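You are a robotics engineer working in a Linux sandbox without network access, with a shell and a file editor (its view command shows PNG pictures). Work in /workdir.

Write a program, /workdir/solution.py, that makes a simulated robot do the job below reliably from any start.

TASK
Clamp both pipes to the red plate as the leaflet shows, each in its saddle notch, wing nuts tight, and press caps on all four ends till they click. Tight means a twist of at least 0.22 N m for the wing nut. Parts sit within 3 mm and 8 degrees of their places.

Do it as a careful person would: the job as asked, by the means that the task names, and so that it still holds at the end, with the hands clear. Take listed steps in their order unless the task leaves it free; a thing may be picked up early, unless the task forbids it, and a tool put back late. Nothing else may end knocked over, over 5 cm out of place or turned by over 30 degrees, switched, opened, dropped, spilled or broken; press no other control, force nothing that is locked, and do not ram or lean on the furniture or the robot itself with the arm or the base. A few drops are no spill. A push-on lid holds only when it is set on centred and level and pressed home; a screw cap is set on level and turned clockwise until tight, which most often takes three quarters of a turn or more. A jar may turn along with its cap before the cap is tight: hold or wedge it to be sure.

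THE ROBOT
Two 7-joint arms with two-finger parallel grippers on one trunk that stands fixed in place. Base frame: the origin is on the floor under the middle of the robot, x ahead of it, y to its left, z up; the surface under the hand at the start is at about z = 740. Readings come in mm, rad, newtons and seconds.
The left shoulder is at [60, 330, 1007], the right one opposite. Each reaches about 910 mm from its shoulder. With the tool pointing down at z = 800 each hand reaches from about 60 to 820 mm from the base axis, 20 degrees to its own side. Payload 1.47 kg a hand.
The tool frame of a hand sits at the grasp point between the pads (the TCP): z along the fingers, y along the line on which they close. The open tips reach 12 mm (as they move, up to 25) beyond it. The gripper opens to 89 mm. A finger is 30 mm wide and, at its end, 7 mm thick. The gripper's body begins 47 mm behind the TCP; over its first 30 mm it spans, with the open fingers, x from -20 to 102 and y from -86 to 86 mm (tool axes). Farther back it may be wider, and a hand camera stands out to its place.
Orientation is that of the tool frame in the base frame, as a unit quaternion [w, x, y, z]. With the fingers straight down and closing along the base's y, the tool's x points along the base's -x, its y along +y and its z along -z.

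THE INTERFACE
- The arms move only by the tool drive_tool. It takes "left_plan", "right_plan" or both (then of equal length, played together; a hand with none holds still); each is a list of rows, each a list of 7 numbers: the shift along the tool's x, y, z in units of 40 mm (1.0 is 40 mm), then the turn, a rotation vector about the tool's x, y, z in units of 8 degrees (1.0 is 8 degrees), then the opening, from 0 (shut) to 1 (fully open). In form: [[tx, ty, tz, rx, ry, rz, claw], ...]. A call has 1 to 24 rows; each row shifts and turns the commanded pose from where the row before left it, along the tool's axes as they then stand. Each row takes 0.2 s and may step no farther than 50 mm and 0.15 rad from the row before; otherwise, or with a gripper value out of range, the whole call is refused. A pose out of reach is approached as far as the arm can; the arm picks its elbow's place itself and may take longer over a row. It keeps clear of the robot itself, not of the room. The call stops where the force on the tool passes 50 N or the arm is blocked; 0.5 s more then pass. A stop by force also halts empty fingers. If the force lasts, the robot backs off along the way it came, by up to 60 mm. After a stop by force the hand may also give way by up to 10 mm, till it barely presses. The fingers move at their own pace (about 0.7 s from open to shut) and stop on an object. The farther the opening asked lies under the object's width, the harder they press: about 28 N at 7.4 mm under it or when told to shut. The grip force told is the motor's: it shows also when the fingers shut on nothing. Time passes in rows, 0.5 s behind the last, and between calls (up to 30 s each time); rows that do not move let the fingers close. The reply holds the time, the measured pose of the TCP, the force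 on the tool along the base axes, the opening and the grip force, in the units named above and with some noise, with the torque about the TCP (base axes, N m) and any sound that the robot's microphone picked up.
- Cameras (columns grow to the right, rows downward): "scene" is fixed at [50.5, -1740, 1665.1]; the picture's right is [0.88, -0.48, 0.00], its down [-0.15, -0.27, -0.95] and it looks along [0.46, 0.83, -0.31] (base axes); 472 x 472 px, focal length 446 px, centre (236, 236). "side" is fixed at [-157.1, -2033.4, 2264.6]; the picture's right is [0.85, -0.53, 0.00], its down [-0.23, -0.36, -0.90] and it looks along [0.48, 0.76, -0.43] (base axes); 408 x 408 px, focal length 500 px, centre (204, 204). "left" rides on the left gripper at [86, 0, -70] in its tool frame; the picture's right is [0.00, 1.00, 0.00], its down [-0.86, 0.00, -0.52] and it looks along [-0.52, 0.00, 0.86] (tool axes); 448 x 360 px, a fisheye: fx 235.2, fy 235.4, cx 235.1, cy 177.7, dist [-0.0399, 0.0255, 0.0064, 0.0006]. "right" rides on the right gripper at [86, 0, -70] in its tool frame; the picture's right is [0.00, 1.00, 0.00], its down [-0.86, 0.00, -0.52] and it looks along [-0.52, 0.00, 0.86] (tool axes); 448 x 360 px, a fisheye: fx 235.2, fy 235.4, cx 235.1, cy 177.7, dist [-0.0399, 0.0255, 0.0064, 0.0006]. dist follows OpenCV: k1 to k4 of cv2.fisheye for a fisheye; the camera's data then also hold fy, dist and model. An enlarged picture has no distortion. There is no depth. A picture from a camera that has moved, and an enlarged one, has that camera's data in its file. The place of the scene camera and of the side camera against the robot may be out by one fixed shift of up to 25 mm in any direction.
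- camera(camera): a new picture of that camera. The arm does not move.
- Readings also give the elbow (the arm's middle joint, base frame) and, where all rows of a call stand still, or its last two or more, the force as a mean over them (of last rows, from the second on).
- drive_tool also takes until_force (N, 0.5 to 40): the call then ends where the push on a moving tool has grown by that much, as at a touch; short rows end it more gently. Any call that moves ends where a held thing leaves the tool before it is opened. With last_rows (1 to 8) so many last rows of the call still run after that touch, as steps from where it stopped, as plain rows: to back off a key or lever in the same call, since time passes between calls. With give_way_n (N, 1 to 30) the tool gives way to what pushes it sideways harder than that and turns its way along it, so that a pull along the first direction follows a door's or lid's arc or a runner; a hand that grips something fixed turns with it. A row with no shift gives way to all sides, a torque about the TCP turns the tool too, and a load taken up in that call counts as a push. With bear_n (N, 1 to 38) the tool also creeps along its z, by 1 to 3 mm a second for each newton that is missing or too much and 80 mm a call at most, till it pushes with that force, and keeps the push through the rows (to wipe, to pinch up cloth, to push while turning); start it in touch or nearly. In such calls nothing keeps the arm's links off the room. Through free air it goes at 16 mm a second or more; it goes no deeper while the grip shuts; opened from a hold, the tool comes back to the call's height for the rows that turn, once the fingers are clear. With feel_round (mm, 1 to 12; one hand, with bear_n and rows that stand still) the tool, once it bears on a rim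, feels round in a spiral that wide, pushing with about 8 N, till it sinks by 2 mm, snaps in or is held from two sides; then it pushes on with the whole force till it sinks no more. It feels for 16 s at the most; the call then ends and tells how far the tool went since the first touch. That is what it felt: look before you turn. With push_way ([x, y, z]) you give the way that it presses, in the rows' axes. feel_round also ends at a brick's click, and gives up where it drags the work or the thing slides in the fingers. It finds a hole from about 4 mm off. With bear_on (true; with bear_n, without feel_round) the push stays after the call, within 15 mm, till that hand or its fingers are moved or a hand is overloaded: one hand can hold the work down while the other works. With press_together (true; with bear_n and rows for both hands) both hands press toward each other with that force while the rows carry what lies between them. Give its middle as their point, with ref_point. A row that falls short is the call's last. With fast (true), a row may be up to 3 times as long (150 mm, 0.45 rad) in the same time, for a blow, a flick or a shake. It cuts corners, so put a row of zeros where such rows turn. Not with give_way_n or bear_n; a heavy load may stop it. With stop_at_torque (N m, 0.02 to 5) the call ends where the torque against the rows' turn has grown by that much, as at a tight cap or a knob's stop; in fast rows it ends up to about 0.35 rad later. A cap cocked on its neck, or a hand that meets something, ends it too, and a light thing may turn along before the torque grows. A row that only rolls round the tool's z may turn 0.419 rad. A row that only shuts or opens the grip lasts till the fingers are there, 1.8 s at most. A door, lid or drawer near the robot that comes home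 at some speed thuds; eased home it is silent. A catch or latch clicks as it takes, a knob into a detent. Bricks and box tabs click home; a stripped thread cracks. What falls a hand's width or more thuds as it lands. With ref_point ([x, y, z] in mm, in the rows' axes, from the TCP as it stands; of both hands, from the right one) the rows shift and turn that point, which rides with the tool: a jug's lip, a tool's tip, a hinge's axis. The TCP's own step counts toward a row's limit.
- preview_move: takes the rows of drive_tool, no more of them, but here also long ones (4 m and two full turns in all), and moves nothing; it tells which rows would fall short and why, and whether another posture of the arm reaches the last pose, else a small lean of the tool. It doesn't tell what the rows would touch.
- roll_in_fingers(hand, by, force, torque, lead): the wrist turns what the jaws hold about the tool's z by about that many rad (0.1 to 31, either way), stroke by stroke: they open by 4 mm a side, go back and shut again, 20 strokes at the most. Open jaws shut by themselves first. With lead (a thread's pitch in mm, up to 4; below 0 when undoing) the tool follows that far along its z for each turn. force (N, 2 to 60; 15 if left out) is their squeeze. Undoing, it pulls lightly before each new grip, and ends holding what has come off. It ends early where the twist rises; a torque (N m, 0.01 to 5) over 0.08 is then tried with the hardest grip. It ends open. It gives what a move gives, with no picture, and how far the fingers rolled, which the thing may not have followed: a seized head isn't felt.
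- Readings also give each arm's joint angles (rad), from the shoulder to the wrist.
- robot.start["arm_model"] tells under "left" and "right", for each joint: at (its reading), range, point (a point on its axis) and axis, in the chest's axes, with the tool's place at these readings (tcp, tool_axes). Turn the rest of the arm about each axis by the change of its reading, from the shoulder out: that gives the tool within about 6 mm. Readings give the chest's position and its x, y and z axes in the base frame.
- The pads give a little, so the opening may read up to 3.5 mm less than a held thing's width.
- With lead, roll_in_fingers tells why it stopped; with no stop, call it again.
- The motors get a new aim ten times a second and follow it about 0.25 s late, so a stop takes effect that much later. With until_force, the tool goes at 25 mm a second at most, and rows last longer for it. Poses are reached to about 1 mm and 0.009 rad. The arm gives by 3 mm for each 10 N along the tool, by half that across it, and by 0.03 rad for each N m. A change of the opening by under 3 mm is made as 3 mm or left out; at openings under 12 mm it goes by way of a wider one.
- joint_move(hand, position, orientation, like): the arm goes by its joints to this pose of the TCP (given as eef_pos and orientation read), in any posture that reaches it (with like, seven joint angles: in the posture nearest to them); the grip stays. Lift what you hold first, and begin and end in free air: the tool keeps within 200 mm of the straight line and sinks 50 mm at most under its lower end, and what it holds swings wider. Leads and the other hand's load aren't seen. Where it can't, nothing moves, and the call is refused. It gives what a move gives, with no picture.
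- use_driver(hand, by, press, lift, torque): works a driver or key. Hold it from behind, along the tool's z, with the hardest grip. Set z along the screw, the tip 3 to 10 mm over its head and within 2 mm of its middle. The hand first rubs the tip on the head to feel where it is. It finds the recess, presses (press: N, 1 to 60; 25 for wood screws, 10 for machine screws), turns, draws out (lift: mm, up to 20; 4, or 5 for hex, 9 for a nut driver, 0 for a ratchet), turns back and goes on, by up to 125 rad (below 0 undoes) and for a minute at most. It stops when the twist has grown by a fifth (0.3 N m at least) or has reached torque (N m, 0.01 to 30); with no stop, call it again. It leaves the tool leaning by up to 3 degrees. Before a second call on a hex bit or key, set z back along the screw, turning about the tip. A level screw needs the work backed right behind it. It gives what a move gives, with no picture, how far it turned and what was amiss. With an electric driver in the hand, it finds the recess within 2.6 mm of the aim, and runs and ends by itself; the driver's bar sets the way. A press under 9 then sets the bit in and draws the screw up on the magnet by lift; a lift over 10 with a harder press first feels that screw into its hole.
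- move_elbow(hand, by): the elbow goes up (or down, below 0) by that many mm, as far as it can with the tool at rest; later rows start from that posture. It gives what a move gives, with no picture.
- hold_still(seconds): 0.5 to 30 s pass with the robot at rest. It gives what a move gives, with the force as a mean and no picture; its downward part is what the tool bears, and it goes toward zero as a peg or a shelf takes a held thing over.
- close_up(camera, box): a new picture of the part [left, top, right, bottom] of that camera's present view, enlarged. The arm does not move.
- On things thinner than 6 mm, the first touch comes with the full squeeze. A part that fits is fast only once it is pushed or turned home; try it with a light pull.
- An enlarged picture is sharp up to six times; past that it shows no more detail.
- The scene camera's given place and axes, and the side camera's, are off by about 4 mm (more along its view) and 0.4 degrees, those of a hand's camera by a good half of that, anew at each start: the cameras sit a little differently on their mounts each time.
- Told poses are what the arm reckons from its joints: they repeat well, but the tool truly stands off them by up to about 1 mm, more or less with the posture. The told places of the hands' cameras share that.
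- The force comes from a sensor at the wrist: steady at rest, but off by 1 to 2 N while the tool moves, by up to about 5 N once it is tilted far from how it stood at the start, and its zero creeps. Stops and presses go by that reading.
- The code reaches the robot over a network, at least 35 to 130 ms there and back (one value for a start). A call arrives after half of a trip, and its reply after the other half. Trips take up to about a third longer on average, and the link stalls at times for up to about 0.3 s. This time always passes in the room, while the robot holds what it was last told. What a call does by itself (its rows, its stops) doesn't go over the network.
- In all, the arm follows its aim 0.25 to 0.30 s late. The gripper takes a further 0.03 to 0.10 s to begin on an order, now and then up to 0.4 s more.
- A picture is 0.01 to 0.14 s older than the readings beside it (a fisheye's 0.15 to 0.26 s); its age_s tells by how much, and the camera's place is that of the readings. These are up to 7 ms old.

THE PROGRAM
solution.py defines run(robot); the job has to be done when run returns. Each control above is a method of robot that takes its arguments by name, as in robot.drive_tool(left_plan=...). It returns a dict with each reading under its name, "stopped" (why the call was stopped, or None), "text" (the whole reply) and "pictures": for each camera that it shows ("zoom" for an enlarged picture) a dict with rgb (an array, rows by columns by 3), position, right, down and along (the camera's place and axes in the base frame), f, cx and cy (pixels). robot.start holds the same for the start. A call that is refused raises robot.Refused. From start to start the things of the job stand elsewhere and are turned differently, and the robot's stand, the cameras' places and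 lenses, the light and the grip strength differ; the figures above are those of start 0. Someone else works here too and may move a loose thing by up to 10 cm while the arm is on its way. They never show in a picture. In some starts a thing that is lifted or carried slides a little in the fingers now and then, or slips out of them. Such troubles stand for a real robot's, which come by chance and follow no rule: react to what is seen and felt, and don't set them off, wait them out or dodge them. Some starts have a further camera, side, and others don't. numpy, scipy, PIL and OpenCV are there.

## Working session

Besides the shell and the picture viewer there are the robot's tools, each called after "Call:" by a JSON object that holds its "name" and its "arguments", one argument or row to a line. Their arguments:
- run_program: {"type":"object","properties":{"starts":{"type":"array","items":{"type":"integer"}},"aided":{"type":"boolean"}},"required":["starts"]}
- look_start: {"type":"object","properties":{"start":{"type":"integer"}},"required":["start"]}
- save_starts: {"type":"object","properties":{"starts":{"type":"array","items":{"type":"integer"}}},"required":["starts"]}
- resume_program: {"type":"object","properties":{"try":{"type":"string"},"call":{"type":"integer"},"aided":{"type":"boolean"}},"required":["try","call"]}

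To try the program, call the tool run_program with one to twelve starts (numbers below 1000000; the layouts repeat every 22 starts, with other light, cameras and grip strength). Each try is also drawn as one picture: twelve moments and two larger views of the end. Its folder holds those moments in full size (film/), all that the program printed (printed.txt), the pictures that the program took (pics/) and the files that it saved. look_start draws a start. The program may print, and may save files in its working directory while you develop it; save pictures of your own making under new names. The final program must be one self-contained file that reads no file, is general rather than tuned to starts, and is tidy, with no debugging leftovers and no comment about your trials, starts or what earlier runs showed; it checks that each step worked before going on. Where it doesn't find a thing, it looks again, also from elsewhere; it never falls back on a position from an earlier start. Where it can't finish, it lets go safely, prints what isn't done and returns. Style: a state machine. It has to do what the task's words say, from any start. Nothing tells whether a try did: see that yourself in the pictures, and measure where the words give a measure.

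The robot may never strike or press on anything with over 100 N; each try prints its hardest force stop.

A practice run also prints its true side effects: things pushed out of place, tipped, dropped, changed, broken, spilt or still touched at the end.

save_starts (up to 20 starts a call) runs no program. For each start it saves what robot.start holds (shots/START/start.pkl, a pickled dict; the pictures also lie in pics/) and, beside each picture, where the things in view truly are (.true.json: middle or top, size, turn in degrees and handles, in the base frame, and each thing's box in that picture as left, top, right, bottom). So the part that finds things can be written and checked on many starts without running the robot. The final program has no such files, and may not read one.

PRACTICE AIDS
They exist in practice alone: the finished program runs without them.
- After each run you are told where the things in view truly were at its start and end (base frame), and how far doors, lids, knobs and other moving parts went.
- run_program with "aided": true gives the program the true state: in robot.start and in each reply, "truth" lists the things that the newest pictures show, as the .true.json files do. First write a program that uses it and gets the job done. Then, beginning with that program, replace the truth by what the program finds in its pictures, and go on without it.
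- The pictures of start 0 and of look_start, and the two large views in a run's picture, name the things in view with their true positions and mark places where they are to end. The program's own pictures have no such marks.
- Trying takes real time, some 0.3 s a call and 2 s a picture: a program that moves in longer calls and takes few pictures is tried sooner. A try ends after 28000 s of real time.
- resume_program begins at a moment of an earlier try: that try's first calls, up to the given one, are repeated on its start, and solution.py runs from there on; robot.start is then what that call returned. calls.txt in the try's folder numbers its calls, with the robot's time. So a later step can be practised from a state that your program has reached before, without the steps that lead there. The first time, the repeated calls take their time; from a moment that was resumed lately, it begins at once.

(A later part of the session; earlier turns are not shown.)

```bash
cd /workdir; cat src/g_job.py
```

```text
# ---------------------------------------------------------------- the job

# The doubt in a part's shift and turn; for a held part, the third figure is along the line of sight.
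ON_ITS_STUD = (1, 1, 4, 1e-6, 1e-6, 0.3)
LEVEL_AND_STRAIGHT = (2, 2, 0.1, 1e-6, 1e-6, 1e-6)
HELD_FAST = (2, 0.3, 0.05, 1e-6, 1e-6, 1e-6)
SLIPPED = (5, 0.5, 2, 0.01, 0.1, 0.01)

WOUND_UP, SWUNG_BACK, MOST_TWIST = 125 * DEG, 70 * DEG, 160 * DEG       # twists of the wrist
TIGHT = 0.5         # N m
PATIENCE = 30       # how often one step may be planned anew


class Job:
    """The state machine. Each state is a method that returns the name of the next one."""

    def __init__(self, robot):
        self.bench = Bench(robot)
        self.steps = [CLEAR_THE_WAY] + STEPS
        self.skipped = []
        self.effort = self.troubles = self.surveys = self.strokes = 0
        self.traces = {kind: [] for kind in KINDS}      # where parts went missing
        self.arm = self.bench.left
        self.part = None        # the part that is being worked on
        self.move = None        # what is being done with it
        self.held = None        # its pose in the tool's frame, while it is in the fingers
        self.width = 0.0        # the opening read when it was taken
        self.sought = None      # the kind of part that has gone missing
        self.clicked = False    # whether the cap of this step has clicked

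    def run(self):
        state = 'set_up'
        while state != 'end':
            state = self.advance(state)
        for kind, place in self.skipped + self.steps:
            if kind:
                print(f'Not done: the {kind.name} at y = {at(place)[1]:.0f} mm on the plate')

    def advance(self, state):
        self.effort += state in ('set_up', 'choose', 'recover')
        try:
            return getattr(self, state)()
        except Exception as trouble:
            print(f'{state}: {trouble}')
            dev_trace(trouble)
            self.troubles += 1
            if state == 'set_up':
                return state if self.effort < 4 else 'end'
            return 'recover' if state != 'finish' and self.effort < PATIENCE + 5 else 'end'

    @property
    def place(self):
        """Where the part of the present step belongs, as the working arm reckons."""
        return self.arm.plate @ self.steps[0].place

    def missing(self, kind):
        return len(self.bench.parts(kind)) < sum(step.kind is kind for step in self.steps)

    # ---- finding and taking a part

    def set_up(self):
        bench, height = self.bench, 160 + 15 * self.effort
        for arm in bench.arms:
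            arm.unwind()
        bench.acquaint(bench.left, height)
        bench.left.move(bench.left.home)
        bench.left.unwind()
        bench.acquaint(bench.right, height)
        bench.locate_leaflet(bench.right)
        for traces in self.traces.values():
            traces += [carry(bench.plate, (-80, y, 0)) for y in (-90, 90)]
        return 'survey'

    def survey(self):
        self.surveys += 1
        self.bench.survey(self.surveys - 1)
        return 'survey' if self.surveys == 1 and any(map(self.missing, KINDS)) else 'choose'

    def choose(self):
        """Pick the next part and what to do with it; where it is hemmed in, its neighbours are moved first."""
        bench, self.part = self.bench, None
        if not self.steps:
            return 'finish'
        if self.effort > PATIENCE:
            return 'give_up'
        kind, place = self.steps[0]
        parts = bench.parts(kind) if kind else list(filter(bench.in_the_way, bench.loose))
        if not parts and not kind:
            return 'next_step'
        if not parts:
            raise Trouble(f'no {kind.name} was found')
        target = at(bench.plate @ place if kind else bench.plate)
        for margin in (0.8, -1.5):
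            planners = [Planner(bench, part, place, margin) for part in parts]
            planners.sort(key=lambda each: (not each.part.view, not each.at_once, norm(each.part.middle - target)))
            clearers = (Planner(bench, part, None, margin) for part in bench.neighbours(parts))
            for state in filter(None, map(self.adopt, itertools.chain(planners, clearers))):
                return state
        self.part = parts[0]
        raise Trouble(f'no grip on the {self.part.kind.name} was found')

    def adopt(self, planner):
        """Settle on the planner's best move that the arm can make. Returns the state that begins it, or None."""
        part = self.part = planner.part
        self.arm = self.bench.nearest_arm(part.middle)
        for move in planner.moves():
            self.move, self.arm = move, move.holds[0].arm
            if not part.seen_by(self.arm) or self.arm.parked:
                return 'inspect'
            if planner.within_joint_limits(move):
                return 'drag' if move.state == 'drag' else 'take'
        return None if part.view else 'inspect'

    def inspect(self):
        """Measure the part from close above, with the arm that is to take it."""
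        bench, arm, part, kind = self.bench, self.arm, self.part, self.part.kind
        bench.overlook(arm, part.middle + (kind.view_ahead, 0, 0), kind.view_height + max(0, at(part.pose)[2] - bench.table - 20))
        guesses, spotted = [arm.plate @ inv((part.view.arm if part.view else arm).plate) @ part.pose], bool(part.view)
        bench.loose.remove(part)
        if not part.view:
            bench.notice(arm.look(), close=True)
            nearby = [other for other in bench.parts(kind) if norm(other.middle - part.middle) < 25]
            if nearby:
                part = self.part = min(nearby, key=lambda other: norm(other.middle - self.part.middle))
                guesses, spotted = kind.variants(part.pose), True
                bench.loose.remove(part)
        view = arm.zoom(corners(kind.marks, part.pose))
        fits = [fit(kind.marks, [view], pose, ON_A_LEVEL) for pose in guesses]
        pose, support = max(fits, key=lambda entry: entry[1])
        dev_note('inspect', kind.name, spotted, *[entry[1] for entry in fits])
        found = Part(kind, pose, view=view) if support > 0.66 else spotted and bench.find(arm, kind, part.middle, [part.pose])
        if found:
            bench.loose.append(found)
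        elif self.missing(kind):
            raise Trouble(f'the {kind.name} is not where it was')
        return 'choose'

    def take(self):
        bench, part, kind = self.bench, self.part, self.part.kind
        bench.call(self.arm)
        for arm, grip, slack, _ in self.move.holds:
            bench.travel(arm, part.pose @ grip.tool @ shift(z=-STAND_OFF), opening=grip.width + slack)
            if arm is self.arm and not self.look_again():
                return 'choose'
            tool = arm.plate @ inv(self.arm.plate) @ part.pose @ grip.tool
            arm.move(tool @ shift(z=-24))
            met = arm.feel(24 * tool[:3, 2], 7, 4) > 2
            doubt = 12 if tilt(part.pose) > UPRIGHT else 0
            if not met:
                arm.grip(max(0.0, grip.width - 12 - doubt))
            if met or not arm.holds(grip.width, doubt):
                bench.tried_grips.append(tool)
                raise Trouble(f'the fingers met something on their way to the {kind.name}' if met else
                              f'the fingers closed to {arm.opening:.0f} mm and do not hold the {kind.name}')
        self.arm.partner = self.move.holds[1].arm if len(self.move.holds) > 1 else None
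        self.held, self.width = inv(self.arm.aim) @ part.pose, self.arm.opening
        bench.loose.remove(part)
        if self.move.state not in ('lay_pipe', 'slide'):
            self.arm.move(self.arm.aim @ shift(z=-20), step=10)
        return self.move.state

    def look_again(self):
        """With the fingers just before the part, a second view fixes its pose. Returns whether the plan stands."""
        part, kind = self.part, self.part.kind
        view = self.arm.zoom(corners(kind.marks, part.pose))
        pose, _ = fit(kind.marks, [part.view, view], part.pose, (3, 3, 2, 1e-6, 1e-6, 0.1), (3, 1.5, 1))
        dev_note('again', kind.name, pose, part.pose, agreement(kind.marks, view, pose, 1), agreement(kind.marks, part.view, pose, 1))
        if agreement(kind.marks, view, pose, 1) < 0.45 or gap(pose, part.pose)[0] > 4:
            raise Trouble(f'the {kind.name} no longer lies as it was seen')
        wrong_way = kind is CAP and not CAP.right_way_round(view, pose)
        part.pose = pose @ turn(z=np.pi * wrong_way)
        return not wrong_way

    def drag(self):
        """Press on the part with the shut fingertips and draw it into the open; a nut may roll onto its foot."""
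        arm, part = self.arm, self.part
        self.bench.call(arm)
        tool = part.pose @ self.move.holds[0].grip.tool
        self.bench.tried_grips.append(tool)
        self.bench.travel(arm, raised(tool, 30), opening=0)
        arm.move(raised(tool, 5), step=10)
        arm.touch_down(10)
        arm.press(4)
        arm.follow(arm.path([self.move.goal @ inv(part.pose) @ arm.aim], 3), bear_n=4)
        arm.aim = arm.measured()
        arm.move(raised(arm.aim, 45), step=15)
        part.pose, part.view = self.move.goal, None
        return 'choose'

    # ---- with a part in the fingers

    def holders(self):
        return [hold.arm for hold in self.move.holds if hold.arm.holds(self.width, 8 * (self.part.kind is NUT))]

    def bring(self, pose):
        """Carry the part to a pose in free air."""
        self.bench.travel(self.arm, pose @ inv(self.held), carry(self.held, self.part.kind.cloud[::10]))
        if len(self.holders()) < len(self.move.holds):
            raise Trouble(f'the {self.part.kind.name} has slipped out of the fingers')

    def examine(self):
        """See how the part sits in the fingers; it may have slid or turned between the pads."""
        arm, kind = self.arm, self.part.kind
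        view = arm.zoom(corners(kind.marks, arm.aim @ self.held))
        if view.shows(corners(kind.marks, view.tool @ self.held), 0).mean() < 0.4:
            return
        x, _, z = kind.middle(self.held) - at(arm.mount)
        pads = shift(z=18) @ turn(y=np.arctan2(x, z))
        marks = [shape.moved(inv(pads) @ self.held) for shape in kind.marks]
        for slack, reaches, most, enough in ((HELD_FAST, (2, 1, 1), 1.5, 0.6), (SLIPPED, (7, 4, 2, 1, 1), 12, 0.45)):
            moved, support = fit(marks, [view], view.tool @ pads, slack, reaches, view.tool @ pads)
            distance, angle = gap(moved, view.tool @ pads)
            dev_note('held', kind.name, inv(view.tool) @ moved, pads, support)
            if support > enough and distance < most and angle < 10 * DEG:
                self.held = inv(view.tool) @ moved @ inv(pads) @ self.held
                return
        if kind not in PIPES:
            raise Trouble(f'the {kind.name} has turned in the fingers')

    def put(self, *poses, step=10.0):
        self.arm.move(*(pose @ inv(self.held) for pose in poses), step=step)

    def height_over(self, pose):
        return at(self.arm.aim @ self.held)[2] - at(pose)[2]

    def let_go(self, pose):
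        """Open the fingers and draw them up, leaving the part in that pose."""
        arms = [hold.arm for hold in self.move.holds]
        self.part.pose, self.part.view, self.held, self.arm.partner = pose, None, None, None
        for arm in arms:
            arm.grip(arm.opening + 9)
        for arm in arms:
            arm.move(raised(arm.aim, 45), step=15)

    def set_down(self):
        arm, kind = self.arm, self.part.kind
        self.bring(raised(self.move.goal, 16))
        if not arm.feel((0, 0, -12), 6, 3):
            arm.feel((0, 0, -8), 2.5, 1)
        self.let_go(kind.settled(self.move.goal))
        self.bench.loose.append(self.part)
        if tilt(arm.aim @ DOWN) > 40 * DEG:
            self.bench.park(arm)
        return 'choose'

    def slide(self):
        self.put(raised(self.move.goal, 1.5), step=6)
        self.put(self.move.goal)
        self.let_go(self.move.goal)
        self.bench.loose.append(self.part)
        return 'choose'

    def slip_on(self):
        """Lower a saddle or a cover over its stud."""
        arm, goal = self.arm, self.move.goal
        height = STUD_TOP - at(self.steps[0].place)[2]
        self.bring(raised(goal, height + 10))
        self.examine()
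        self.put(raised(goal, height + 2))
        if arm.feel((0, 0, -9), 4, 1) > 2:
            arm.press(10, feel_round=3)
        arm.feel((0, 0, -self.height_over(goal) - 3), 9, 4)
        dev_note('seat', self.height_over(goal), arm.reading('contact_force'))
        if self.height_over(goal) > 5.5:
            raise Trouble(f'the {self.part.kind.name} sticks {self.height_over(goal):.0f} mm above its seat')
        self.let_go(goal)
        return 'check'

    def lay_pipe(self):
        """Both hands carry the outer pipe level; one hand carries the inner pipe tipped and folds it down."""
        arm, hold, goal = self.arm, self.move.holds[0], self.move.goal
        if gap(arm.aim @ self.held, goal)[0] < 6:
            self.put(raised(arm.aim @ self.held, 3), raised(goal, 3))
        elif arm.partner:
            self.bring(raised(goal, 50))
            self.examine()
            self.put(raised(goal, 12))
        else:
            if tilt(arm.aim @ self.held) < PIPE_TILT - 8 * DEG:
                self.put(*(raised(pose, 2) for pose in swung_up(hold, arm.aim @ self.held)))
            self.bring(raised(swung_up(hold, goal)[-1], 45))
            self.examine()
            self.put(*(raised(pose, 1) for pose in swung_up(hold, goal)[::-1]), raised(goal, 5))
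        arm.feel((0, 0, -self.height_over(goal) - 4), 7, 2)
        dev_note('seat', self.height_over(goal))
        self.let_go(goal)
        return 'check'

    # ---- the wing nuts

    def start_nut(self):
        """Set the nut on its stud and turn it on as far as the wrist goes."""
        arm, goal = self.arm, self.move.goal
        goal = goal @ turn(z=WOUND_UP - arm.twist(goal @ inv(self.held)))
        self.bring(raised(goal, 12))
        self.examine()
        self.put(raised(goal, 2))
        if arm.feel((0, 0, -11), 3, 1) > 6:
            arm.press(8, feel_round=3)
        if self.height_over(goal) > -1.5:
            raise Trouble('the wing nut does not go onto its stud')
        held, self.held, self.strokes = self.held, None, 0
        axis = shift(*at(arm.aim @ held))
        arm.follow([axis @ turn(z=-angle) @ inv(axis) @ arm.aim for angle in np.linspace(0, 2 * WOUND_UP, 36)], bear_n=4)
        arm.aim = arm.measured()
        self.part.pose = arm.aim @ held
        return 'screw'

    def wings_grip(self, twist):
        """The tool's pose on the wings with the wrist's twist nearest to the one given."""
        return min((self.part.pose @ grip.tool for grip in NUT.flats(5.5)),
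                   key=lambda tool: abs(self.arm.twist(tool) - twist))

    def reach_nut(self):
        """Go back to a nut that sits on its stud."""
        self.part.pose, self.strokes = NUT.settled(self.part.pose), 0
        self.bench.hover(self.arm, raised(self.wings_grip(SWUNG_BACK), 20))
        return 'screw'

    def grip_wings(self, twist):
        """Let go of the nut, measure it, swing back and grip its wings. Returns its height over the cover plate."""
        arm, nut = self.arm, self.part
        arm.grip(50)
        guess = shift(*at(self.place)[:2], at(nut.pose)[2]) @ turn(z=heading(nut.pose))
        nut.pose, support = fit(NUT.marks, [arm.zoom(corners(NUT.marks, guess))], guess, ON_ITS_STUD)
        self.strokes += 1
        if self.strokes < 3 or at(nut.pose)[2] - at(self.place)[2] < 1.2: dev_note('stroke', self.strokes, at(nut.pose)[2] - at(self.place)[2], support, nut.pose, guess)
        if support < 0.4 or self.strokes > 30:
            raise Trouble('the wing nut does not run down its stud')
        tool = self.wings_grip(twist)
        arm.roll(arm.twist(arm.aim) - arm.twist(tool))
        arm.move(tool)
        arm.grip(0)
        return at(nut.pose)[2] - at(self.place)[2]

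    def turn_nut(self, angle, **options):
        """Turn it clockwise by the angle, or as far as the wrist goes. Returns whether there was no stop."""
        arm, start = self.arm, self.arm.aim
        free = arm.roll(np.clip(angle, arm.twist(start) - MOST_TWIST, arm.twist(start) + MOST_TWIST), **options)
        if 'bear_n' in options:
            arm.aim = arm.measured()
        self.part.pose = arm.aim @ inv(start) @ self.part.pose
        return free

    def screw(self):
        """Half a turn; the first ones bear down on the nut, and the last ones are slow."""
        height = self.grip_wings(SWUNG_BACK)
        bearing_down = {'bear_n': 4} if height > 7.9 else {}
        if self.turn_nut(np.pi, step=0.41 if height > 2.2 else 0.14, stop_at_torque=0.3, **bearing_down):
            return 'screw'
        if height > 2.5:
            raise Trouble(f'the wing nut binds {height:.0f} mm above the cover plate')
        return 'tighten'

    def tighten(self):
        """With a fresh grip, turn on in small steps until the twist is well over what is asked."""
        arm, before = self.arm, 0.0
        self.grip_wings(SWUNG_BACK / 2)
        for _ in range(15):
            self.turn_nut(4 * DEG, step=0.04)
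            torque = arm.reading('ft_torque')[2]
            dev_note(torque, arm.opening)
            if torque > TIGHT and before < TIGHT / 2 + 0.05 and self.effort < PATIENCE - 8:
                return 'loosen'
            if torque > (TIGHT if arm.opening < 7 else TIGHT / 1.5):
                arm.grip(34)
                arm.move(raised(arm.aim, 45), step=15)
                return 'check'
            before = torque
        return 'screw'

    def loosen(self):
        """A nut that stops dead before the twist has built up does not clamp yet: run it up and down again."""
        self.effort, self.strokes = self.effort + 8, 0
        for _ in range(5):
            self.grip_wings(-SWUNG_BACK)
            self.turn_nut(-np.pi, step=0.2)
        return 'screw'

    # ---- the caps

    def start_cap(self):
        """Push the cap onto the end of its pipe; a picture of the hexagon and a touch on its top give the line."""
        arm, hexagon = self.arm, self.move.goal @ shift(-CAP_HOME)
        before = shift(CAP_HOME - 21)
        self.bring(hexagon @ before)
        self.examine()
        seen, support = fit([HEXAGON], [arm.zoom(corners([HEXAGON], hexagon))], hexagon, LEVEL_AND_STRAIGHT, (3, 1.5, 1))
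        dev_note('hexagon', seen, hexagon, support)
        if support > 0.5:
            hexagon = seen
        self.put(raised(hexagon @ before, CAP_ON_TOP + 5), raised(hexagon, CAP_ON_TOP + 5))
        hexagon = at_height(hexagon, at(arm.touch_down(11) @ self.held)[2] - CAP_ON_TOP)
        dev_note('touch', hexagon, seen)
        self.put(raised(hexagon, CAP_ON_TOP + 5), raised(hexagon @ before, CAP_ON_TOP + 5), hexagon @ before)
        goal = hexagon @ shift(CAP_HOME)
        _, short = arm.shove(goal @ inv(self.held), goal[:3, 0], 14, 1)
        self.clicked = arm.snapped
        if short > 4.5 and not self.clicked:
            self.put(hexagon @ before)
            raise Trouble('the cap does not go onto the pipe')
        self.let_go(goal)
        return 'press_cap'

    def press_cap(self):
        """Push the cap home from behind with the shut fingers, until it clicks."""
        arm, cap = self.arm, shift(*at(self.part.pose)) @ turn(z=heading(self.place))
        for depth in (7, 10, 4):
            if not self.clicked:
                tool = min((cap @ grasp((-25, 0, 0), yaw, 0, depth).tool for yaw in (np.pi, 0)), key=arm.strain)
                behind = shift(*-12 * cap[:3, 0]) @ tool
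                self.bench.travel(arm, behind, opening=0)
                hardest, _ = arm.shove(tool, cap[:3, 0], 42, 6)
                self.clicked = arm.snapped
                arm.move(behind, step=5)
                if hardest < 5 and not self.clicked:
                    raise Trouble('the cap is no longer on the pipe')
        if not self.clicked:
            raise Trouble('the cap does not click')
        self.part.pose = cap
        return 'check'

    # ---- checking, and what follows on trouble

    def sits(self, pose, leeway=(3, 3, 4)):
        """Whether a part in that pose is in the place of the present step."""
        off = inv(self.place) @ pose
        angle = tilt(off) if self.part.kind is NUT else norm(rotvec(off))
        return (np.abs(at(off)) < leeway).all() and min(angle, np.pi - angle) < 6 * DEG

    def check(self):
        arm, part, kind = self.arm, self.part, self.part.kind
        self.bench.overlook(arm, part.middle + (kind.view_ahead, 0, 0), kind.view_height + 40)
        view = arm.zoom(corners(kind.marks, part.pose))
        pose, support = fit(kind.marks, [view], part.pose, ON_A_LEVEL)
        dev_note('check', kind.name, pose, self.place, support)
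        leeway = (5, 3, 4) if kind in (CAP, *PIPES) else (3, 3, 4)
        if support < 0.3 or not self.sits(pose, leeway) or not kind.right_colour(view, pose):
            raise Trouble(f'the {kind.name} is not in its place')
        if kind in PIPES and np.abs(kind.hexagons(inv(self.place) @ pose)[:, 0]).max() > 2.4 and self.effort < PATIENCE / 2:
            self.bench.loose.append(Part(kind, pose, view=view))
            return 'choose'
        return 'next_step'

    def next_step(self):
        if self.steps.pop(0).kind:
            self.bench.mounted.append(self.part)
        self.part, self.clicked, self.effort, self.troubles = None, False, 0, 0
        return 'choose'

    def recover(self):
        """Put down what is still in the fingers, draw both hands back, and find out how things lie."""
        bench, part = self.bench, self.part
        if self.held is not None:
            holders = self.holders()
            if len(holders) == len(self.move.holds) and self.move.state not in ('set_down', 'slide') and self.move.goal is not part.pose:
                back = Move(self.move.holds, part.pose, 'lay_pipe' if part.kind in PIPES else 'set_down')
                self.move = back if part.kind in PIPES else next(Planner(bench, part).relays(back.holds), back)
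                return self.move.state
            part.pose, self.held = self.arm.aim @ self.held, None
            if len(holders) < 2:
                self.arm.partner = None
            for arm in holders[:1]:
                arm.feel((0, 0, min(-1, bench.table + 2 - lowest(arm.aim, arm.opening))), 6, 4)
        self.arm.partner = None
        for arm in bench.arms:
            bench.retire(arm)
        self.sought, self.part = part.kind if part else self.steps[0].kind if self.steps else None, None
        if part:
            bench.loose = [other for other in bench.loose if other is not part]
            self.traces[part.kind].append(part.middle)
        if self.effort > PATIENCE:
            return 'choose'
        return 'search' if part or self.sought and self.troubles > 1 else 'survey'

    def search(self):
        """Look for a missing part round where it was: first as it would lie on a level, then anyhow, then everywhere."""
        bench, kind, traces = self.bench, self.sought, self.traces[self.sought]
        traces.insert(0, traces.pop())
        near = np.r_[traces[0][:2], bench.table + 30]
        self.arm = bench.nearest_arm(near)
        in_place = kind is self.steps[0].kind and norm((kind.middle(self.place) - near)[:2]) < 50
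        if self.troubles % 2 and not in_place:
            bench.overlook(self.arm, near + (90, 0, 0), 335)
            bench.notice(self.arm.look(), [kind])
            if not self.missing(kind):
                return 'choose'
        self.part = bench.find(self.arm, kind, near, [self.place] if in_place else [])
        if self.part is None:
            return 'survey'
        dev_note('found', kind.name, self.part.pose)
        if kind is self.steps[0].kind and self.sits(self.part.pose, {NUT: (4, 4, 17), CAP: (16, 4, 4)}.get(kind, (3, 3, 4))):
            return {NUT: 'reach_nut', CAP: 'press_cap'}.get(kind, 'check')
        bench.loose.append(self.part)
        return 'choose'

    def give_up(self):
        """The job goes on without a cap, but not without any other part."""
        self.skipped.append(self.steps.pop(0))
        self.clicked, self.effort = False, 0
        return 'choose' if self.skipped[-1].kind in (None, CAP) else 'finish'

    def finish(self):
        """Draw the hands back and look once more at the nuts and caps, which show whether the rest has stayed."""
        bench, arm = self.bench, self.bench.left
        for each in bench.arms:
            bench.retire(each)
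        bench.overlook(arm, carry(bench.plate, (20, 0, 0)), 335)
        view = arm.zoom(carry(bench.plate, FINISHED_CLOUD))
        for part in bench.mounted:
            if part.kind in (NUT, CAP):
                pose, support = fit(part.kind.marks, [view], part.pose, ON_A_LEVEL)
                dev_note('final', part.kind.name, pose, part.pose, support)
                if support < 0.2 or gap(pose, part.pose)[0] > 5:
                    print(f'Not done: a {part.kind.name} no longer shows in its place')
        return 'end'


def run(robot):
    Job(robot).run()
```

Call:
{"name": "run_program", "arguments": {
  "starts": [220,221,222,223,224,225,226,227,228,229,230,231]
}}

```text
start 220: the program ran to its end; ended at 1165 s after 730 calls; force stops 0; side effects: none; picture: runs/042_start220/film.png
truly, at the start (base frame, mm): 
truly, at the end (base frame, mm): clamp half middle [560.0, -85.0, 777.0], turned 90.0 degrees; clamp half middle [561.0, 85.0, 777.0], turned 90.0 degrees; short pipe middle [554.0, 0.0, 784.0], turned -90.0 degrees; long pipe middle [574.0, 0.0, 784.0], turned -90.0 degrees; clamp half middle [561.0, -85.0, 791.0], turned 90.0 degrees; clamp half middle [561.0, 85.0, 791.0], turned 90.0 degrees; cover plate middle [561.0, 84.0, 800.0], turned 90.0 degrees; cover plate middle [560.0, -85.0, 800.0], turned -90.0 degrees; wing nut middle [560.0, -85.0, 812.0], turned -173.0 degrees; wing nut middle [560.0, 85.0, 812.0], turned 128.0 degrees; pipe cap middle [470.0, 104.0, 784.0], turned -90.0 degrees; pipe cap middle [471.0, 65.0, 783.0], turned -90.0 degrees; pipe cap middle [470.0, -65.0, 783.0], turned -90.0 degrees; pipe cap middle [471.0, -106.0, 784.0], turned -90.0 degrees; parts board middle [419.0,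 -296.0, 748.0], turned -94.0 degrees; leaflet middle [912.0, -13.0, 873.0], turned -87.0 degrees

start 221: the program ran to its end; ended at 1282 s after 792 calls; force stops 0; side effects: none; picture: runs/042_start221/film.png
truly, at the start (base frame, mm): 
truly, at the end (base frame, mm): clamp half middle [511.0, -135.0, 777.0], turned -90.0 degrees; clamp half middle [511.0, 35.0, 777.0], turned 90.0 degrees; short pipe middle [504.0, -50.0, 784.0], turned -90.0 degrees; long pipe middle [524.0, -50.0, 784.0], turned -90.0 degrees; clamp half middle [511.0, -135.0, 791.0], turned -90.0 degrees; clamp half middle [509.0, 35.0, 791.0], turned 90.0 degrees; cover plate middle [510.0, 35.0, 800.0], turned 90.0 degrees; cover plate middle [511.0, -135.0, 800.0], turned 90.0 degrees; wing nut middle [510.0, -135.0, 812.0], turned 93.0 degrees; wing nut middle [510.0, 35.0, 812.0], turned 26.0 degrees; pipe cap middle [420.0, 55.0, 784.0], turned -90.0 degrees; pipe cap middle [421.0, 15.0, 783.0], turned -90.0 degrees; pipe cap middle [421.0, -115.0, 783.0], turned -90.0 degrees; pipe cap middle [421.0, -155.0, 784.0], turned -90.0 degrees; parts board middle [506.0, -382.0, 748.0], turned -67.0 degrees; leaflet middle [786.0, 50.0, 873.0], turned -90.0 degrees
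start_nut: the left arm was stopped: stopped in row 7 (left hand): the held thing left the tool; the commanded pose is now the measured one

start 222: the program ran to its end; ended at 1202 s after 781 calls; force stops 0; side effects: none; picture: runs/042_start222/film.png
truly, at the start (base frame, mm): 
truly, at the end (base frame, mm): clamp half middle [511.0, -184.0, 777.0], turned 89.0 degrees; clamp half middle [510.0, -14.0, 777.0], turned 89.0 degrees; short pipe middle [504.0, -99.0, 784.0], turned -90.0 degrees; long pipe middle [524.0, -99.0, 784.0], turned -90.0 degrees; clamp half middle [511.0, -184.0, 791.0], turned -90.0 degrees; clamp half middle [511.0, -15.0, 791.0], turned 90.0 degrees; cover plate middle [510.0, -15.0, 800.0], turned 90.0 degrees; cover plate middle [510.0, -184.0, 800.0], turned -90.0 degrees; wing nut middle [510.0, -185.0, 812.0], turned -2.0 degrees; wing nut middle [510.0, -15.0, 812.0], turned 95.0 degrees; pipe cap middle [421.0, 6.0, 784.0], turned -90.0 degrees; pipe cap middle [421.0, -34.0, 783.0], turned -90.0 degrees; pipe cap middle [420.0, -164.0, 783.0], turned -90.0 degrees; pipe cap middle [421.0, -204.0, 784.0], turned -90.0 degrees; parts board middle [393.0, -343.0, 748.0], turned -107.0 degrees; leaflet middle [859.0, 6.0, 873.0], turned -84.0 degrees
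lay_pipe: the right arm was stopped: stopped in row 16 (right hand): the held thing left the tool; the commanded pose is now the measured one

start 223: the program ran to its end; ended at 1208 s after 819 calls; force stops 0; side effects: none; picture: runs/042_start223/film.png
truly, at the start (base frame, mm): 
truly, at the end (base frame, mm): clamp half middle [511.0, -85.0, 777.0], turned 90.0 degrees; clamp half middle [510.0, 85.0, 777.0], turned -90.0 degrees; short pipe middle [504.0, 0.0, 784.0], turned -90.0 degrees; long pipe middle [524.0, 0.0, 784.0], turned -90.0 degrees; clamp half middle [510.0, -85.0, 791.0], turned 90.0 degrees; clamp half middle [510.0, 85.0, 791.0], turned 90.0 degrees; cover plate middle [511.0, 85.0, 800.0], turned -90.0 degrees; cover plate middle [511.0, -85.0, 800.0], turned 94.0 degrees; wing nut middle [510.0, 85.0, 812.0], turned 122.0 degrees; wing nut middle [510.0, -85.0, 812.0], turned -170.0 degrees; pipe cap middle [420.0, 105.0, 784.0], turned -90.0 degrees; pipe cap middle [421.0, 65.0, 783.0], turned -90.0 degrees; pipe cap middle [421.0, -105.0, 784.0], turned -90.0 degrees; pipe cap middle [420.0, -65.0, 783.0], turned -90.0 degrees; parts board middle [411.0, -269.0, 748.0], turned -74.0 degrees; leaflet middle [854.0, 91.0, 873.0], turned -90.0 degrees
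start_cap: the cap has turned in the fingers
inspect: the cap is not where it was
choose: no cap was found

start 224: the program ran to its end; ended at 1198 s after 757 calls; force stops 0; side effects: none; picture: runs/042_start224/film.png
truly, at the start (base frame, mm): 
truly, at the end (base frame, mm): clamp half middle [610.0, -135.0, 777.0], turned 89.0 degrees; clamp half middle [611.0, 35.0, 777.0], turned -91.0 degrees; short pipe middle [604.0, -50.0, 784.0], turned -91.0 degrees; long pipe middle [624.0, -50.0, 784.0], turned -90.0 degrees; clamp half middle [611.0, -135.0, 791.0], turned -90.0 degrees; clamp half middle [611.0, 35.0, 791.0], turned 90.0 degrees; cover plate middle [611.0, 36.0, 800.0], turned -90.0 degrees; cover plate middle [611.0, -135.0, 800.0], turned -90.0 degrees; wing nut middle [610.0, -135.0, 812.0], turned 176.0 degrees; wing nut middle [610.0, 35.0, 812.0], turned 120.0 degrees; pipe cap middle [521.0, 55.0, 784.0], turned -90.0 degrees; pipe cap middle [521.0, 16.0, 783.0], turned -91.0 degrees; pipe cap middle [520.0, -114.0, 783.0], turned -91.0 degrees; pipe cap middle [521.0, -155.0, 784.0], turned -90.0 degrees; parts board middle [506.0, -338.0, 748.0], turned -94.0 degrees; leaflet middle [960.0, -163.0, 873.0], turned -87.0 degrees
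take: the left arm was stopped: stopped in row 5 (left hand): the held thing left the tool; the commanded pose is now the measured one

start 225: the program ran to its end; ended at 1106 s after 716 calls; force stops 0; side effects: none; picture: runs/042_start225/film.png
truly, at the start (base frame, mm): 
truly, at the end (base frame, mm): clamp half middle [559.0, -35.0, 777.0], turned -90.0 degrees; clamp half middle [561.0, 135.0, 777.0], turned 90.0 degrees; short pipe middle [554.0, 50.0, 784.0], turned -90.0 degrees; long pipe middle [574.0, 50.0, 784.0], turned -90.0 degrees; clamp half middle [561.0, -35.0, 791.0], turned -90.0 degrees; clamp half middle [561.0, 135.0, 791.0], turned 90.0 degrees; cover plate middle [561.0, 135.0, 800.0], turned 90.0 degrees; cover plate middle [561.0, -35.0, 800.0], turned 90.0 degrees; wing nut middle [560.0, -35.0, 812.0], turned 122.0 degrees; wing nut middle [560.0, 135.0, 812.0], turned 126.0 degrees; pipe cap middle [471.0, 156.0, 784.0], turned -90.0 degrees; pipe cap middle [471.0, 116.0, 783.0], turned -90.0 degrees; pipe cap middle [470.0, -14.0, 783.0], turned -90.0 degrees; pipe cap middle [470.0, -54.0, 784.0], turned -90.0 degrees; parts board middle [458.0, -261.0, 748.0], turned -101.0 degrees; leaflet middle [866.0, 66.0, 873.0], turned -89.0 degrees
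take: the wing nut no longer lies as it was seen

start 226: the program ran to its end; ended at 1158 s after 725 calls; force stops 0; side effects: none; picture: runs/042_start226/film.png
truly, at the start (base frame, mm): 
truly, at the end (base frame, mm): clamp half middle [561.0, -65.0, 777.0], turned 90.0 degrees; clamp half middle [561.0, -235.0, 777.0], turned -90.0 degrees; short pipe middle [554.0, -150.0, 784.0], turned -90.0 degrees; long pipe middle [574.0, -150.0, 784.0], turned -90.0 degrees; clamp half middle [561.0, -235.0, 791.0], turned -90.0 degrees; clamp half middle [561.0, -65.0, 791.0], turned -90.0 degrees; cover plate middle [560.0, -65.0, 800.0], turned 90.0 degrees; cover plate middle [561.0, -235.0, 800.0], turned 90.0 degrees; wing nut middle [560.0, -65.0, 812.0], turned 178.0 degrees; wing nut middle [560.0, -235.0, 812.0], turned 168.0 degrees; pipe cap middle [470.0, -45.0, 784.0], turned -90.0 degrees; pipe cap middle [471.0, -85.0, 783.0], turned -90.0 degrees; pipe cap middle [471.0, -215.0, 783.0], turned -90.0 degrees; pipe cap middle [471.0, -255.0, 784.0], turned -90.0 degrees; parts board middle [435.0, -448.0, 748.0], turned -85.0 degrees; leaflet middle [901.0, -224.0, 873.0], turned -96.0 degrees

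start 227: the program ran to its end; ended at 1330 s after 837 calls; force stops 0; side effects: none; picture: runs/042_start227/film.png
truly, at the start (base frame, mm): 
truly, at the end (base frame, mm): clamp half middle [560.0, 36.0, 777.0], turned 90.0 degrees; clamp half middle [560.0, -134.0, 777.0], turned -90.0 degrees; short pipe middle [554.0, -49.0, 784.0], turned -90.0 degrees; long pipe middle [574.0, -49.0, 784.0], turned -90.0 degrees; clamp half middle [560.0, -135.0, 791.0], turned -90.0 degrees; clamp half middle [560.0, 35.0, 791.0], turned 90.0 degrees; cover plate middle [560.0, 36.0, 800.0], turned 90.0 degrees; cover plate middle [560.0, -135.0, 800.0], turned -90.0 degrees; wing nut middle [560.0, 35.0, 812.0], turned 125.0 degrees; wing nut middle [560.0, -135.0, 812.0], turned 179.0 degrees; pipe cap middle [470.0, 55.0, 784.0], turned -90.0 degrees; pipe cap middle [471.0, 16.0, 783.0], turned -90.0 degrees; pipe cap middle [471.0, -114.0, 783.0], turned -90.0 degrees; pipe cap middle [471.0, -155.0, 784.0], turned -90.0 degrees; parts board middle [467.0, -266.0, 748.0], turned -96.0 degrees; leaflet middle [875.0, -109.0, 873.0], turned -87.0 degrees
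take: the wing nut no longer lies as it was seen

start 228: the program ran to its end; ended at 1086 s after 692 calls; force stops 0; side effects: none; picture: runs/042_start228/film.png
truly, at the start (base frame, mm): 
truly, at the end (base frame, mm): clamp half middle [511.0, -136.0, 777.0], turned 89.0 degrees; clamp half middle [511.0, 35.0, 777.0], turned -90.0 degrees; short pipe middle [504.0, -50.0, 784.0], turned -90.0 degrees; long pipe middle [524.0, -50.0, 784.0], turned -90.0 degrees; clamp half middle [511.0, -135.0, 791.0], turned 90.0 degrees; clamp half middle [511.0, 35.0, 791.0], turned -90.0 degrees; cover plate middle [511.0, 35.0, 800.0], turned 90.0 degrees; cover plate middle [510.0, -136.0, 800.0], turned -90.0 degrees; wing nut middle [510.0, 35.0, 812.0], turned 117.0 degrees; wing nut middle [510.0, -135.0, 812.0], turned 180.0 degrees; pipe cap middle [421.0, 55.0, 784.0], turned -90.0 degrees; pipe cap middle [421.0, 15.0, 783.0], turned -90.0 degrees; pipe cap middle [420.0, -115.0, 783.0], turned -90.0 degrees; pipe cap middle [421.0, -155.0, 784.0], turned -90.0 degrees; parts board middle [396.0, -329.0, 748.0], turned -98.0 degrees; leaflet middle [866.0, -69.0, 873.0], turned -94.0 degrees

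start 229: the program ran to its end; ended at 1085 s after 694 calls; force stops 0; side effects: none; picture: runs/042_start229/film.png
truly, at the start (base frame, mm): 
truly, at the end (base frame, mm): clamp half middle [560.0, -35.0, 777.0], turned 90.0 degrees; clamp half middle [561.0, 135.0, 777.0], turned 90.0 degrees; short pipe middle [554.0, 50.0, 784.0], turned -91.0 degrees; long pipe middle [574.0, 50.0, 784.0], turned -90.0 degrees; clamp half middle [561.0, -35.0, 791.0], turned 90.0 degrees; clamp half middle [560.0, 135.0, 791.0], turned -90.0 degrees; cover plate middle [561.0, 135.0, 800.0], turned 90.0 degrees; cover plate middle [561.0, -35.0, 800.0], turned -90.0 degrees; wing nut middle [560.0, -35.0, 812.0], turned -174.0 degrees; wing nut middle [560.0, 135.0, 812.0], turned 133.0 degrees; pipe cap middle [470.0, 155.0, 784.0], turned -90.0 degrees; pipe cap middle [471.0, 116.0, 783.0], turned -91.0 degrees; pipe cap middle [470.0, -14.0, 783.0], turned -91.0 degrees; pipe cap middle [471.0, -55.0, 784.0], turned -90.0 degrees; parts board middle [453.0, -227.0, 748.0], turned -80.0 degrees; leaflet middle [916.0, 166.0, 873.0], turned -85.0 degrees

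start 230: the program ran to its end; ended at 1118 s after 730 calls; force stops 0; side effects: none; picture: runs/042_start230/film.png
truly, at the start (base frame, mm): 
truly, at the end (base frame, mm): clamp half middle [561.0, 36.0, 777.0], turned 90.0 degrees; clamp half middle [561.0, -134.0, 777.0], turned 90.0 degrees; short pipe middle [554.0, -49.0, 784.0], turned -90.0 degrees; long pipe middle [574.0, -50.0, 784.0], turned -90.0 degrees; clamp half middle [560.0, -135.0, 791.0], turned 90.0 degrees; clamp half middle [560.0, 36.0, 791.0], turned 90.0 degrees; cover plate middle [559.0, 36.0, 800.0], turned -90.0 degrees; cover plate middle [561.0, -135.0, 800.0], turned -90.0 degrees; wing nut middle [560.0, -135.0, 812.0], turned 165.0 degrees; wing nut middle [560.0, 35.0, 812.0], turned -61.0 degrees; pipe cap middle [471.0, 55.0, 784.0], turned -90.0 degrees; pipe cap middle [471.0, 16.0, 783.0], turned -90.0 degrees; pipe cap middle [470.0, -114.0, 783.0], turned -90.0 degrees; pipe cap middle [471.0, -155.0, 784.0], turned -90.0 degrees; parts board middle [433.0, -366.0, 748.0], turned -91.0 degrees; leaflet middle [923.0, -80.0, 873.0], turned -90.0 degrees
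take: the outer pipe no longer lies as it was seen

start 231: the program ran to its end; ended at 1209 s after 795 calls; force stops 0; side effects: none; picture: runs/042_start231/film.png
truly, at the start (base frame, mm): 
truly, at the end (base frame, mm): clamp half middle [510.0, -85.0, 777.0], turned -90.0 degrees; clamp half middle [511.0, 85.0, 777.0], turned 90.0 degrees; short pipe middle [504.0, 0.0, 784.0], turned -90.0 degrees; long pipe middle [524.0, 0.0, 784.0], turned -90.0 degrees; clamp half middle [510.0, -85.0, 791.0], turned 90.0 degrees; clamp half middle [510.0, 85.0, 791.0], turned 90.0 degrees; cover plate middle [510.0, 85.0, 800.0], turned 90.0 degrees; cover plate middle [511.0, -85.0, 800.0], turned 90.0 degrees; wing nut middle [510.0, 85.0, 812.0], turned -143.0 degrees; wing nut middle [510.0, -85.0, 812.0], turned 102.0 degrees; pipe cap middle [421.0, 106.0, 784.0], turned -90.0 degrees; pipe cap middle [421.0, 65.0, 783.0], turned -90.0 degrees; pipe cap middle [420.0, -65.0, 783.0], turned -90.0 degrees; pipe cap middle [420.0, -104.0, 784.0], turned -90.0 degrees; parts board middle [404.0, -261.0, 748.0], turned -88.0 degrees; leaflet middle [833.0, 27.0, 873.0], turned -79.0 degrees
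lay_pipe: the right arm was stopped: stopped in row 8 (right hand): the held thing left the tool; the commanded pose is now the measured one
take: the left arm was stopped: stopped in row 5 (left hand): the held thing left the tool; the commanded pose is now the measured one
slip_on: the left arm was stopped: stopped in row 10 (left hand): the held thing left the tool; the commanded pose is now the measured one
```

```bash
cd /workdir; ls runs | tail -15; cp solution.py my/solution_042.py; rm -rf my/src_042; cp -r src my/src_042; ls runs/042_start231; cat src/dev.py; cat src/x14.py
```

```text
041_start217
041_start218
041_start219
042_start220
042_start221
042_start222
042_start223
042_start224
042_start225
042_start226
042_start227
042_start228
042_start229
042_start230
042_start231
calls.txt
film
film.png
pics
printed.txt
solution.py


# ================================================================ DEV ONLY
import pickle, time
np.set_printoptions(precision=2, suppress=True, linewidth=170)
TILES = []
_align = align
def tile(view, items, label=''):
    im = np.ascontiguousarray(view.rgb[:, :, ::-1])
    for shape, seen in items:
        p, n = silhouette(view, shape, seen)
        ok = view.shows(carry(view.pose @ seen, p), 0.7) if shape.colour != 'dark' else np.ones(len(p), bool)
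        for q, o in zip(view.pixels(carry(seen, p)), ok):
            cv2.circle(im, tuple(np.round(q * 4).astype(int)), 3, (255, 0, 255) if o else (255, 128, 0), -1, cv2.LINE_AA, 2)
    cv2.putText(im, f'{len(TILES)} {label}', (3, 15), 0, 0.5, (0, 255, 255), 1)
    TILES.append(im)
QUIET = [False]
def align(sightings, placing, slack, reaches, within=0.6):
    x, s = _align(sightings, placing, slack, reaches, within)
    if QUIET[0] or not len(reaches): return x, s
    by = {}
    for (v, sh), seen in zip(sightings, placing(x)):
        by.setdefault(id(v), (v, []))[1].append((sh, seen))
    for v, items in by.values():
        tile(v, items, f'{s:.2f}')
    return x, s
def flush(cols=5, per=20, s=0.8):
    for k in range(0, len(TILES), per):
        ims = [cv2.resize(i, None, fx=s, fy=s, interpolation=cv2.INTER_AREA) for i in TILES[k:k + per]]
        w = int(449 * s) + 1
        M = np.zeros((((len(ims) + cols - 1) // cols) * w, cols * w, 3), np.uint8)
        for j, i in enumerate(ims):
            r, c = divmod(j, cols); i = i[:w, :w]; M[r * w:r * w + i.shape[0], c * w:c * w + i.shape[1]] = i
        cv2.imwrite(f'tiles{k // per:02d}.png', M)
class Counter:
    def __init__(s, robot): s.robot = robot; s.n = 0; s.start = robot.start; s.Refused = robot.Refused
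    def __getattr__(s, k):
        f = getattr(s.robot, k)
        def g(**kw):
            s.n += 1; r = f(**kw); s.last = r; return r
        return g
def snap(robot, cam, point, half, label=''):
    c = robot.start['pictures'][cam]; d = np.asarray(point) - c['position']
    u = c['cx'] + c['f'] * (d @ c['right']) / (d @ c['along']); v = c['cy'] + c['f'] * (d @ c['down']) / (d @ c['along'])
    a = max(25, half * c['f'] / norm(d))
    im = robot.close_up(camera=cam, box=[int(max(0, u - a)), int(max(0, v - a)), int(u + a), int(v + a)])['pictures']['zoom']['rgb'][:, :, ::-1].copy()
    cv2.putText(im, f'{len(TILES)} {label}', (3, 15), 0, 0.5, (0, 255, 255), 1); TILES.append(im)
def ft(arm, label=''):
    arm.rest(0.6); r = arm.reply
    print(label, 'F', np.array(r.get(arm.name + '_mean force', r[arm.name + '_contact_force'])), 'T', np.array(r[arm.name + '_ft_torque']).round(3).tolist(), 'w', arm.opening, 'g', r[arm.name + '_grasp_force'], 'p', at(arm.measured()))
def show(T): return f'{at(T)} rv {rotvec(T) / DEG}'

import io
def _classes(): return {k: v for k, v in globals().items() if isinstance(v, (type, Kind)) and getattr(v, '__module__', None) == Trouble.__module__}
def dump(obj, path, robot):
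    names = {id(v): k for k, v in _classes().items()}; names[id(robot)] = 'robot'
    memo = {}; table = []
    def enc(o):
        if id(o) in names: return ('@g', names[id(o)])
        if isinstance(o, tuple) and hasattr(o, '_fields'): return ('@n', type(o).__name__, [enc(v) for v in o])
        if isinstance(o, (list, tuple, set)): return ('@l', type(o).__name__, [enc(v) for v in o])
        if isinstance(o, dict): return ('@d', [(enc(k), enc(v)) for k, v in o.items() if k != 'pictures'])
        if id(type(o)) in names:
            if id(o) not in memo:
                memo[id(o)] = len(table); table.append(None)
                table[memo[id(o)]] = (type(o).__name__, {k: enc({} if k == 'layers' else v) for k, v in o.__dict__.items()})
            return ('@o', memo[id(o)])
        return ('@v', o)
    root = enc(obj); pickle.dump((root, table), open(path, 'wb'))
def restore(path, robot):
    root, table = pickle.load(open(path, 'rb')); G = globals(); objs = [object.__new__(G[n]) for n, _ in table]
    def dec(e):
        if e[0] == '@g': return robot if e[1] == 'robot' else G[e[1]]
        if e[0] == '@n': return G[e[1]](*[dec(v) for v in e[2]])
        if e[0] == '@l': return {'list': list, 'tuple': tuple, 'set': set}[e[1]](dec(v) for v in e[2])
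        if e[0] == '@d': return {dec(k): dec(v) for k, v in e[1]}
        if e[0] == '@o': return objs[e[1]]
        return e[1]
    for o, (_, d) in zip(objs, table): o.__dict__.update({k: dec(v) for k, v in d.items()})
    return dec(root)
COL = {'lower saddle': (255, 0, 0), 'upper saddle': (255, 255, 0), 'inner pipe': (255, 0, 255), 'outer pipe': (255, 0, 255), 'cover plate': (0, 0, 255), 'wing nut': (0, 255, 0), 'cap': (255, 255, 255)}
def drawn(bench, v):
    im = np.ascontiguousarray(v.rgb[:, :, ::-1])
    for part in bench.loose:
        for sh in part.kind.shapes:
            p, n = silhouette(v, sh, inv(v.pose) @ part.pose)
            for q in v.project(carry(part.pose, p)): cv2.circle(im, tuple(np.round(q).astype(int)), 1, COL[part.kind.name], -1)
    for q in v.project(bench.leaflet[::7]): cv2.circle(im, tuple(np.round(q).astype(int)), 0, (0, 128, 255), -1)
    return im

import traceback, builtins
LOG = []
def print(*items):
    LOG.append(' '.join(map(str, items)))
def summary():
    open('log.txt', 'w').write('\n'.join(LOG) + '\n')
    lines = [l[:110] for l in LOG if l[:1] not in ' [']
    builtins.print('\n'.join(lines if len(lines) < 9 else lines[:4] + ['...'] + lines[-4:]))
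def guarded(body):
    def run(robot):
        robot = Counter(robot)
        try: body(robot)
        except Exception as e:
            tb = traceback.extract_tb(e.__traceback__); print('EXC', type(e).__name__, str(e)[:200], [f'{f.name}:{f.lineno}' for f in tb[-4:]])
        finally: flush(**FLUSH); summary()
    return run
FLUSH = {}

def dev_note(*items):
    out = []; mats = [i for i in items if isinstance(i, np.ndarray) and i.shape == (4, 4)]
    for i in items:
        if isinstance(i, np.ndarray) and i.shape == (4, 4):
            if i is mats[0]: out.append(f'd {at(i) - at(mats[1])} r {rotvec(i @ inv(mats[1])) / DEG}' if len(mats) > 1 else show(i))
        elif isinstance(i, float): out.append(f'{i:.2f}')
        else: out.append(str(i))
    print('   ', ' '.join(out))
def dev_trace(e):
    if not isinstance(e, Trouble):
        print('EXC', type(e).__name__, [f'{f.name}:{f.lineno}' for f in traceback.extract_tb(e.__traceback__)[-5:]])
def drive(robot, job=None, state='set_up', stop=lambda job, state: False):
    job = job or Job(robot); k = 0
    while state != 'end' and not stop(job, state):
        if state in ('choose', 'search', 'recover'):
            dump((job, state), f'job{robot.n + BASE[0]:04d}.pkl', robot)
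        if state not in ('choose', 'inspect', 'check', 'screw', 'next_step'):
            extra = ''
            if state in ('take', 'drag'): extra = f"{job.part.kind.name} {at(job.part.pose).round()} tilt {tilt(job.part.pose) / DEG:.0f} {[(h.arm.name[0], int(h.grip.width), h.slack, round(float(h.cost), 1)) for h in job.move.holds]} > {job.move.state} {at(job.move.goal).round()} tilt {tilt(job.move.goal) / DEG:.0f}"
            print(f'[{robot.n + BASE[0]} t{len(TILES)}] {state} {extra}')
        if state == 'check' and job.part.kind in PIPES: print('    joints', job.arm.reading('joint angles'))
        t0 = time.process_time(); was = state
        state = job.advance(state)
        if time.process_time() - t0 > 25: print('    cpu', was, round(time.process_time() - t0))
        if was == 'survey': print('    counts', [len(job.bench.parts(k)) for k in KINDS])
    dump((job, state), f'job{robot.n + BASE[0]:04d}.pkl', robot)
    print('STOP', robot.n + BASE[0], state, 'steps left', len(job.steps), 'skipped', len(job.skipped))
    return job
BASE = [0]
def resumed(robot, run, call):
    BASE[0] = call
    job, state = restore(f'/workdir/runs/{run}/job{call:04d}.pkl', robot)
    for arm in job.bench.arms:
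        arm.reply = robot.start
        if gap(arm.aim, arm.measured())[0] > 1: print('resumed off by', arm.name, gap(arm.aim, arm.measured())[0]); arm.aim = arm.measured()
    return job, state
JOB, RNG, DONE = [None], [None], set()
_travel = Bench.travel
_follow = Arm.follow
ARMED = [False]
def travel(self, arm, goal, load=None, opening=None):
    job = JOB[0]
    if load is not None and len(job.steps) not in DONE:
        DONE.add(len(job.steps)); ARMED[0] = RNG[0].random() < P_DROP[job.part.kind.name]
    try: return _travel(self, arm, goal, load, opening)
    finally: ARMED[0] = False
def follow(self, poses, **o):
    if not ARMED[0]: return _follow(self, poses, **o)
    ARMED[0] = False
    k = int(RNG[0].integers(2, max(3, len(poses) - 1)))
    if not _follow(self, poses[:k + 1], **o): return False
    arm = self.partner if self.partner and RNG[0].random() < 0.5 else self
    claw, partner, self.partner = arm.claw, self.partner, None
    print('DROP', JOB[0].part.kind.name, arm.name, 'at', at(arm.aim).round(), f'{k}/{len(poses)}')
    arm.grip(arm.opening + 8); arm.rest(); arm.claw = claw; arm.follow([arm.aim] * 3); self.partner = partner
    self.reply = dict(self.reply, stopped='forced drop')
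    return False
Bench.travel, Arm.follow = travel, follow
P_DROP = {'lower saddle': 0.25, 'upper saddle': 0.3, 'inner pipe': 0.35, 'outer pipe': 0.35, 'cover plate': 0.3, 'wing nut': 0.3, 'cap': 0.15}
def summary():
    open('log.txt', 'w').write('\n'.join(LOG) + '\n')
    builtins.print(' | '.join(l[:22] for l in LOG if l[:4] in ('DROP', 'EXC ', 'Not ')), LOG[-1][:100])
@guarded
def run(robot):
    RNG[0] = np.random.default_rng(int(robot.start['pictures']['left']['rgb'].sum()) + SALT)
    JOB[0] = job = Job(robot)
    drive(robot, job, stop=lambda job, state: job.troubles >= 7)
SALT = 0
```

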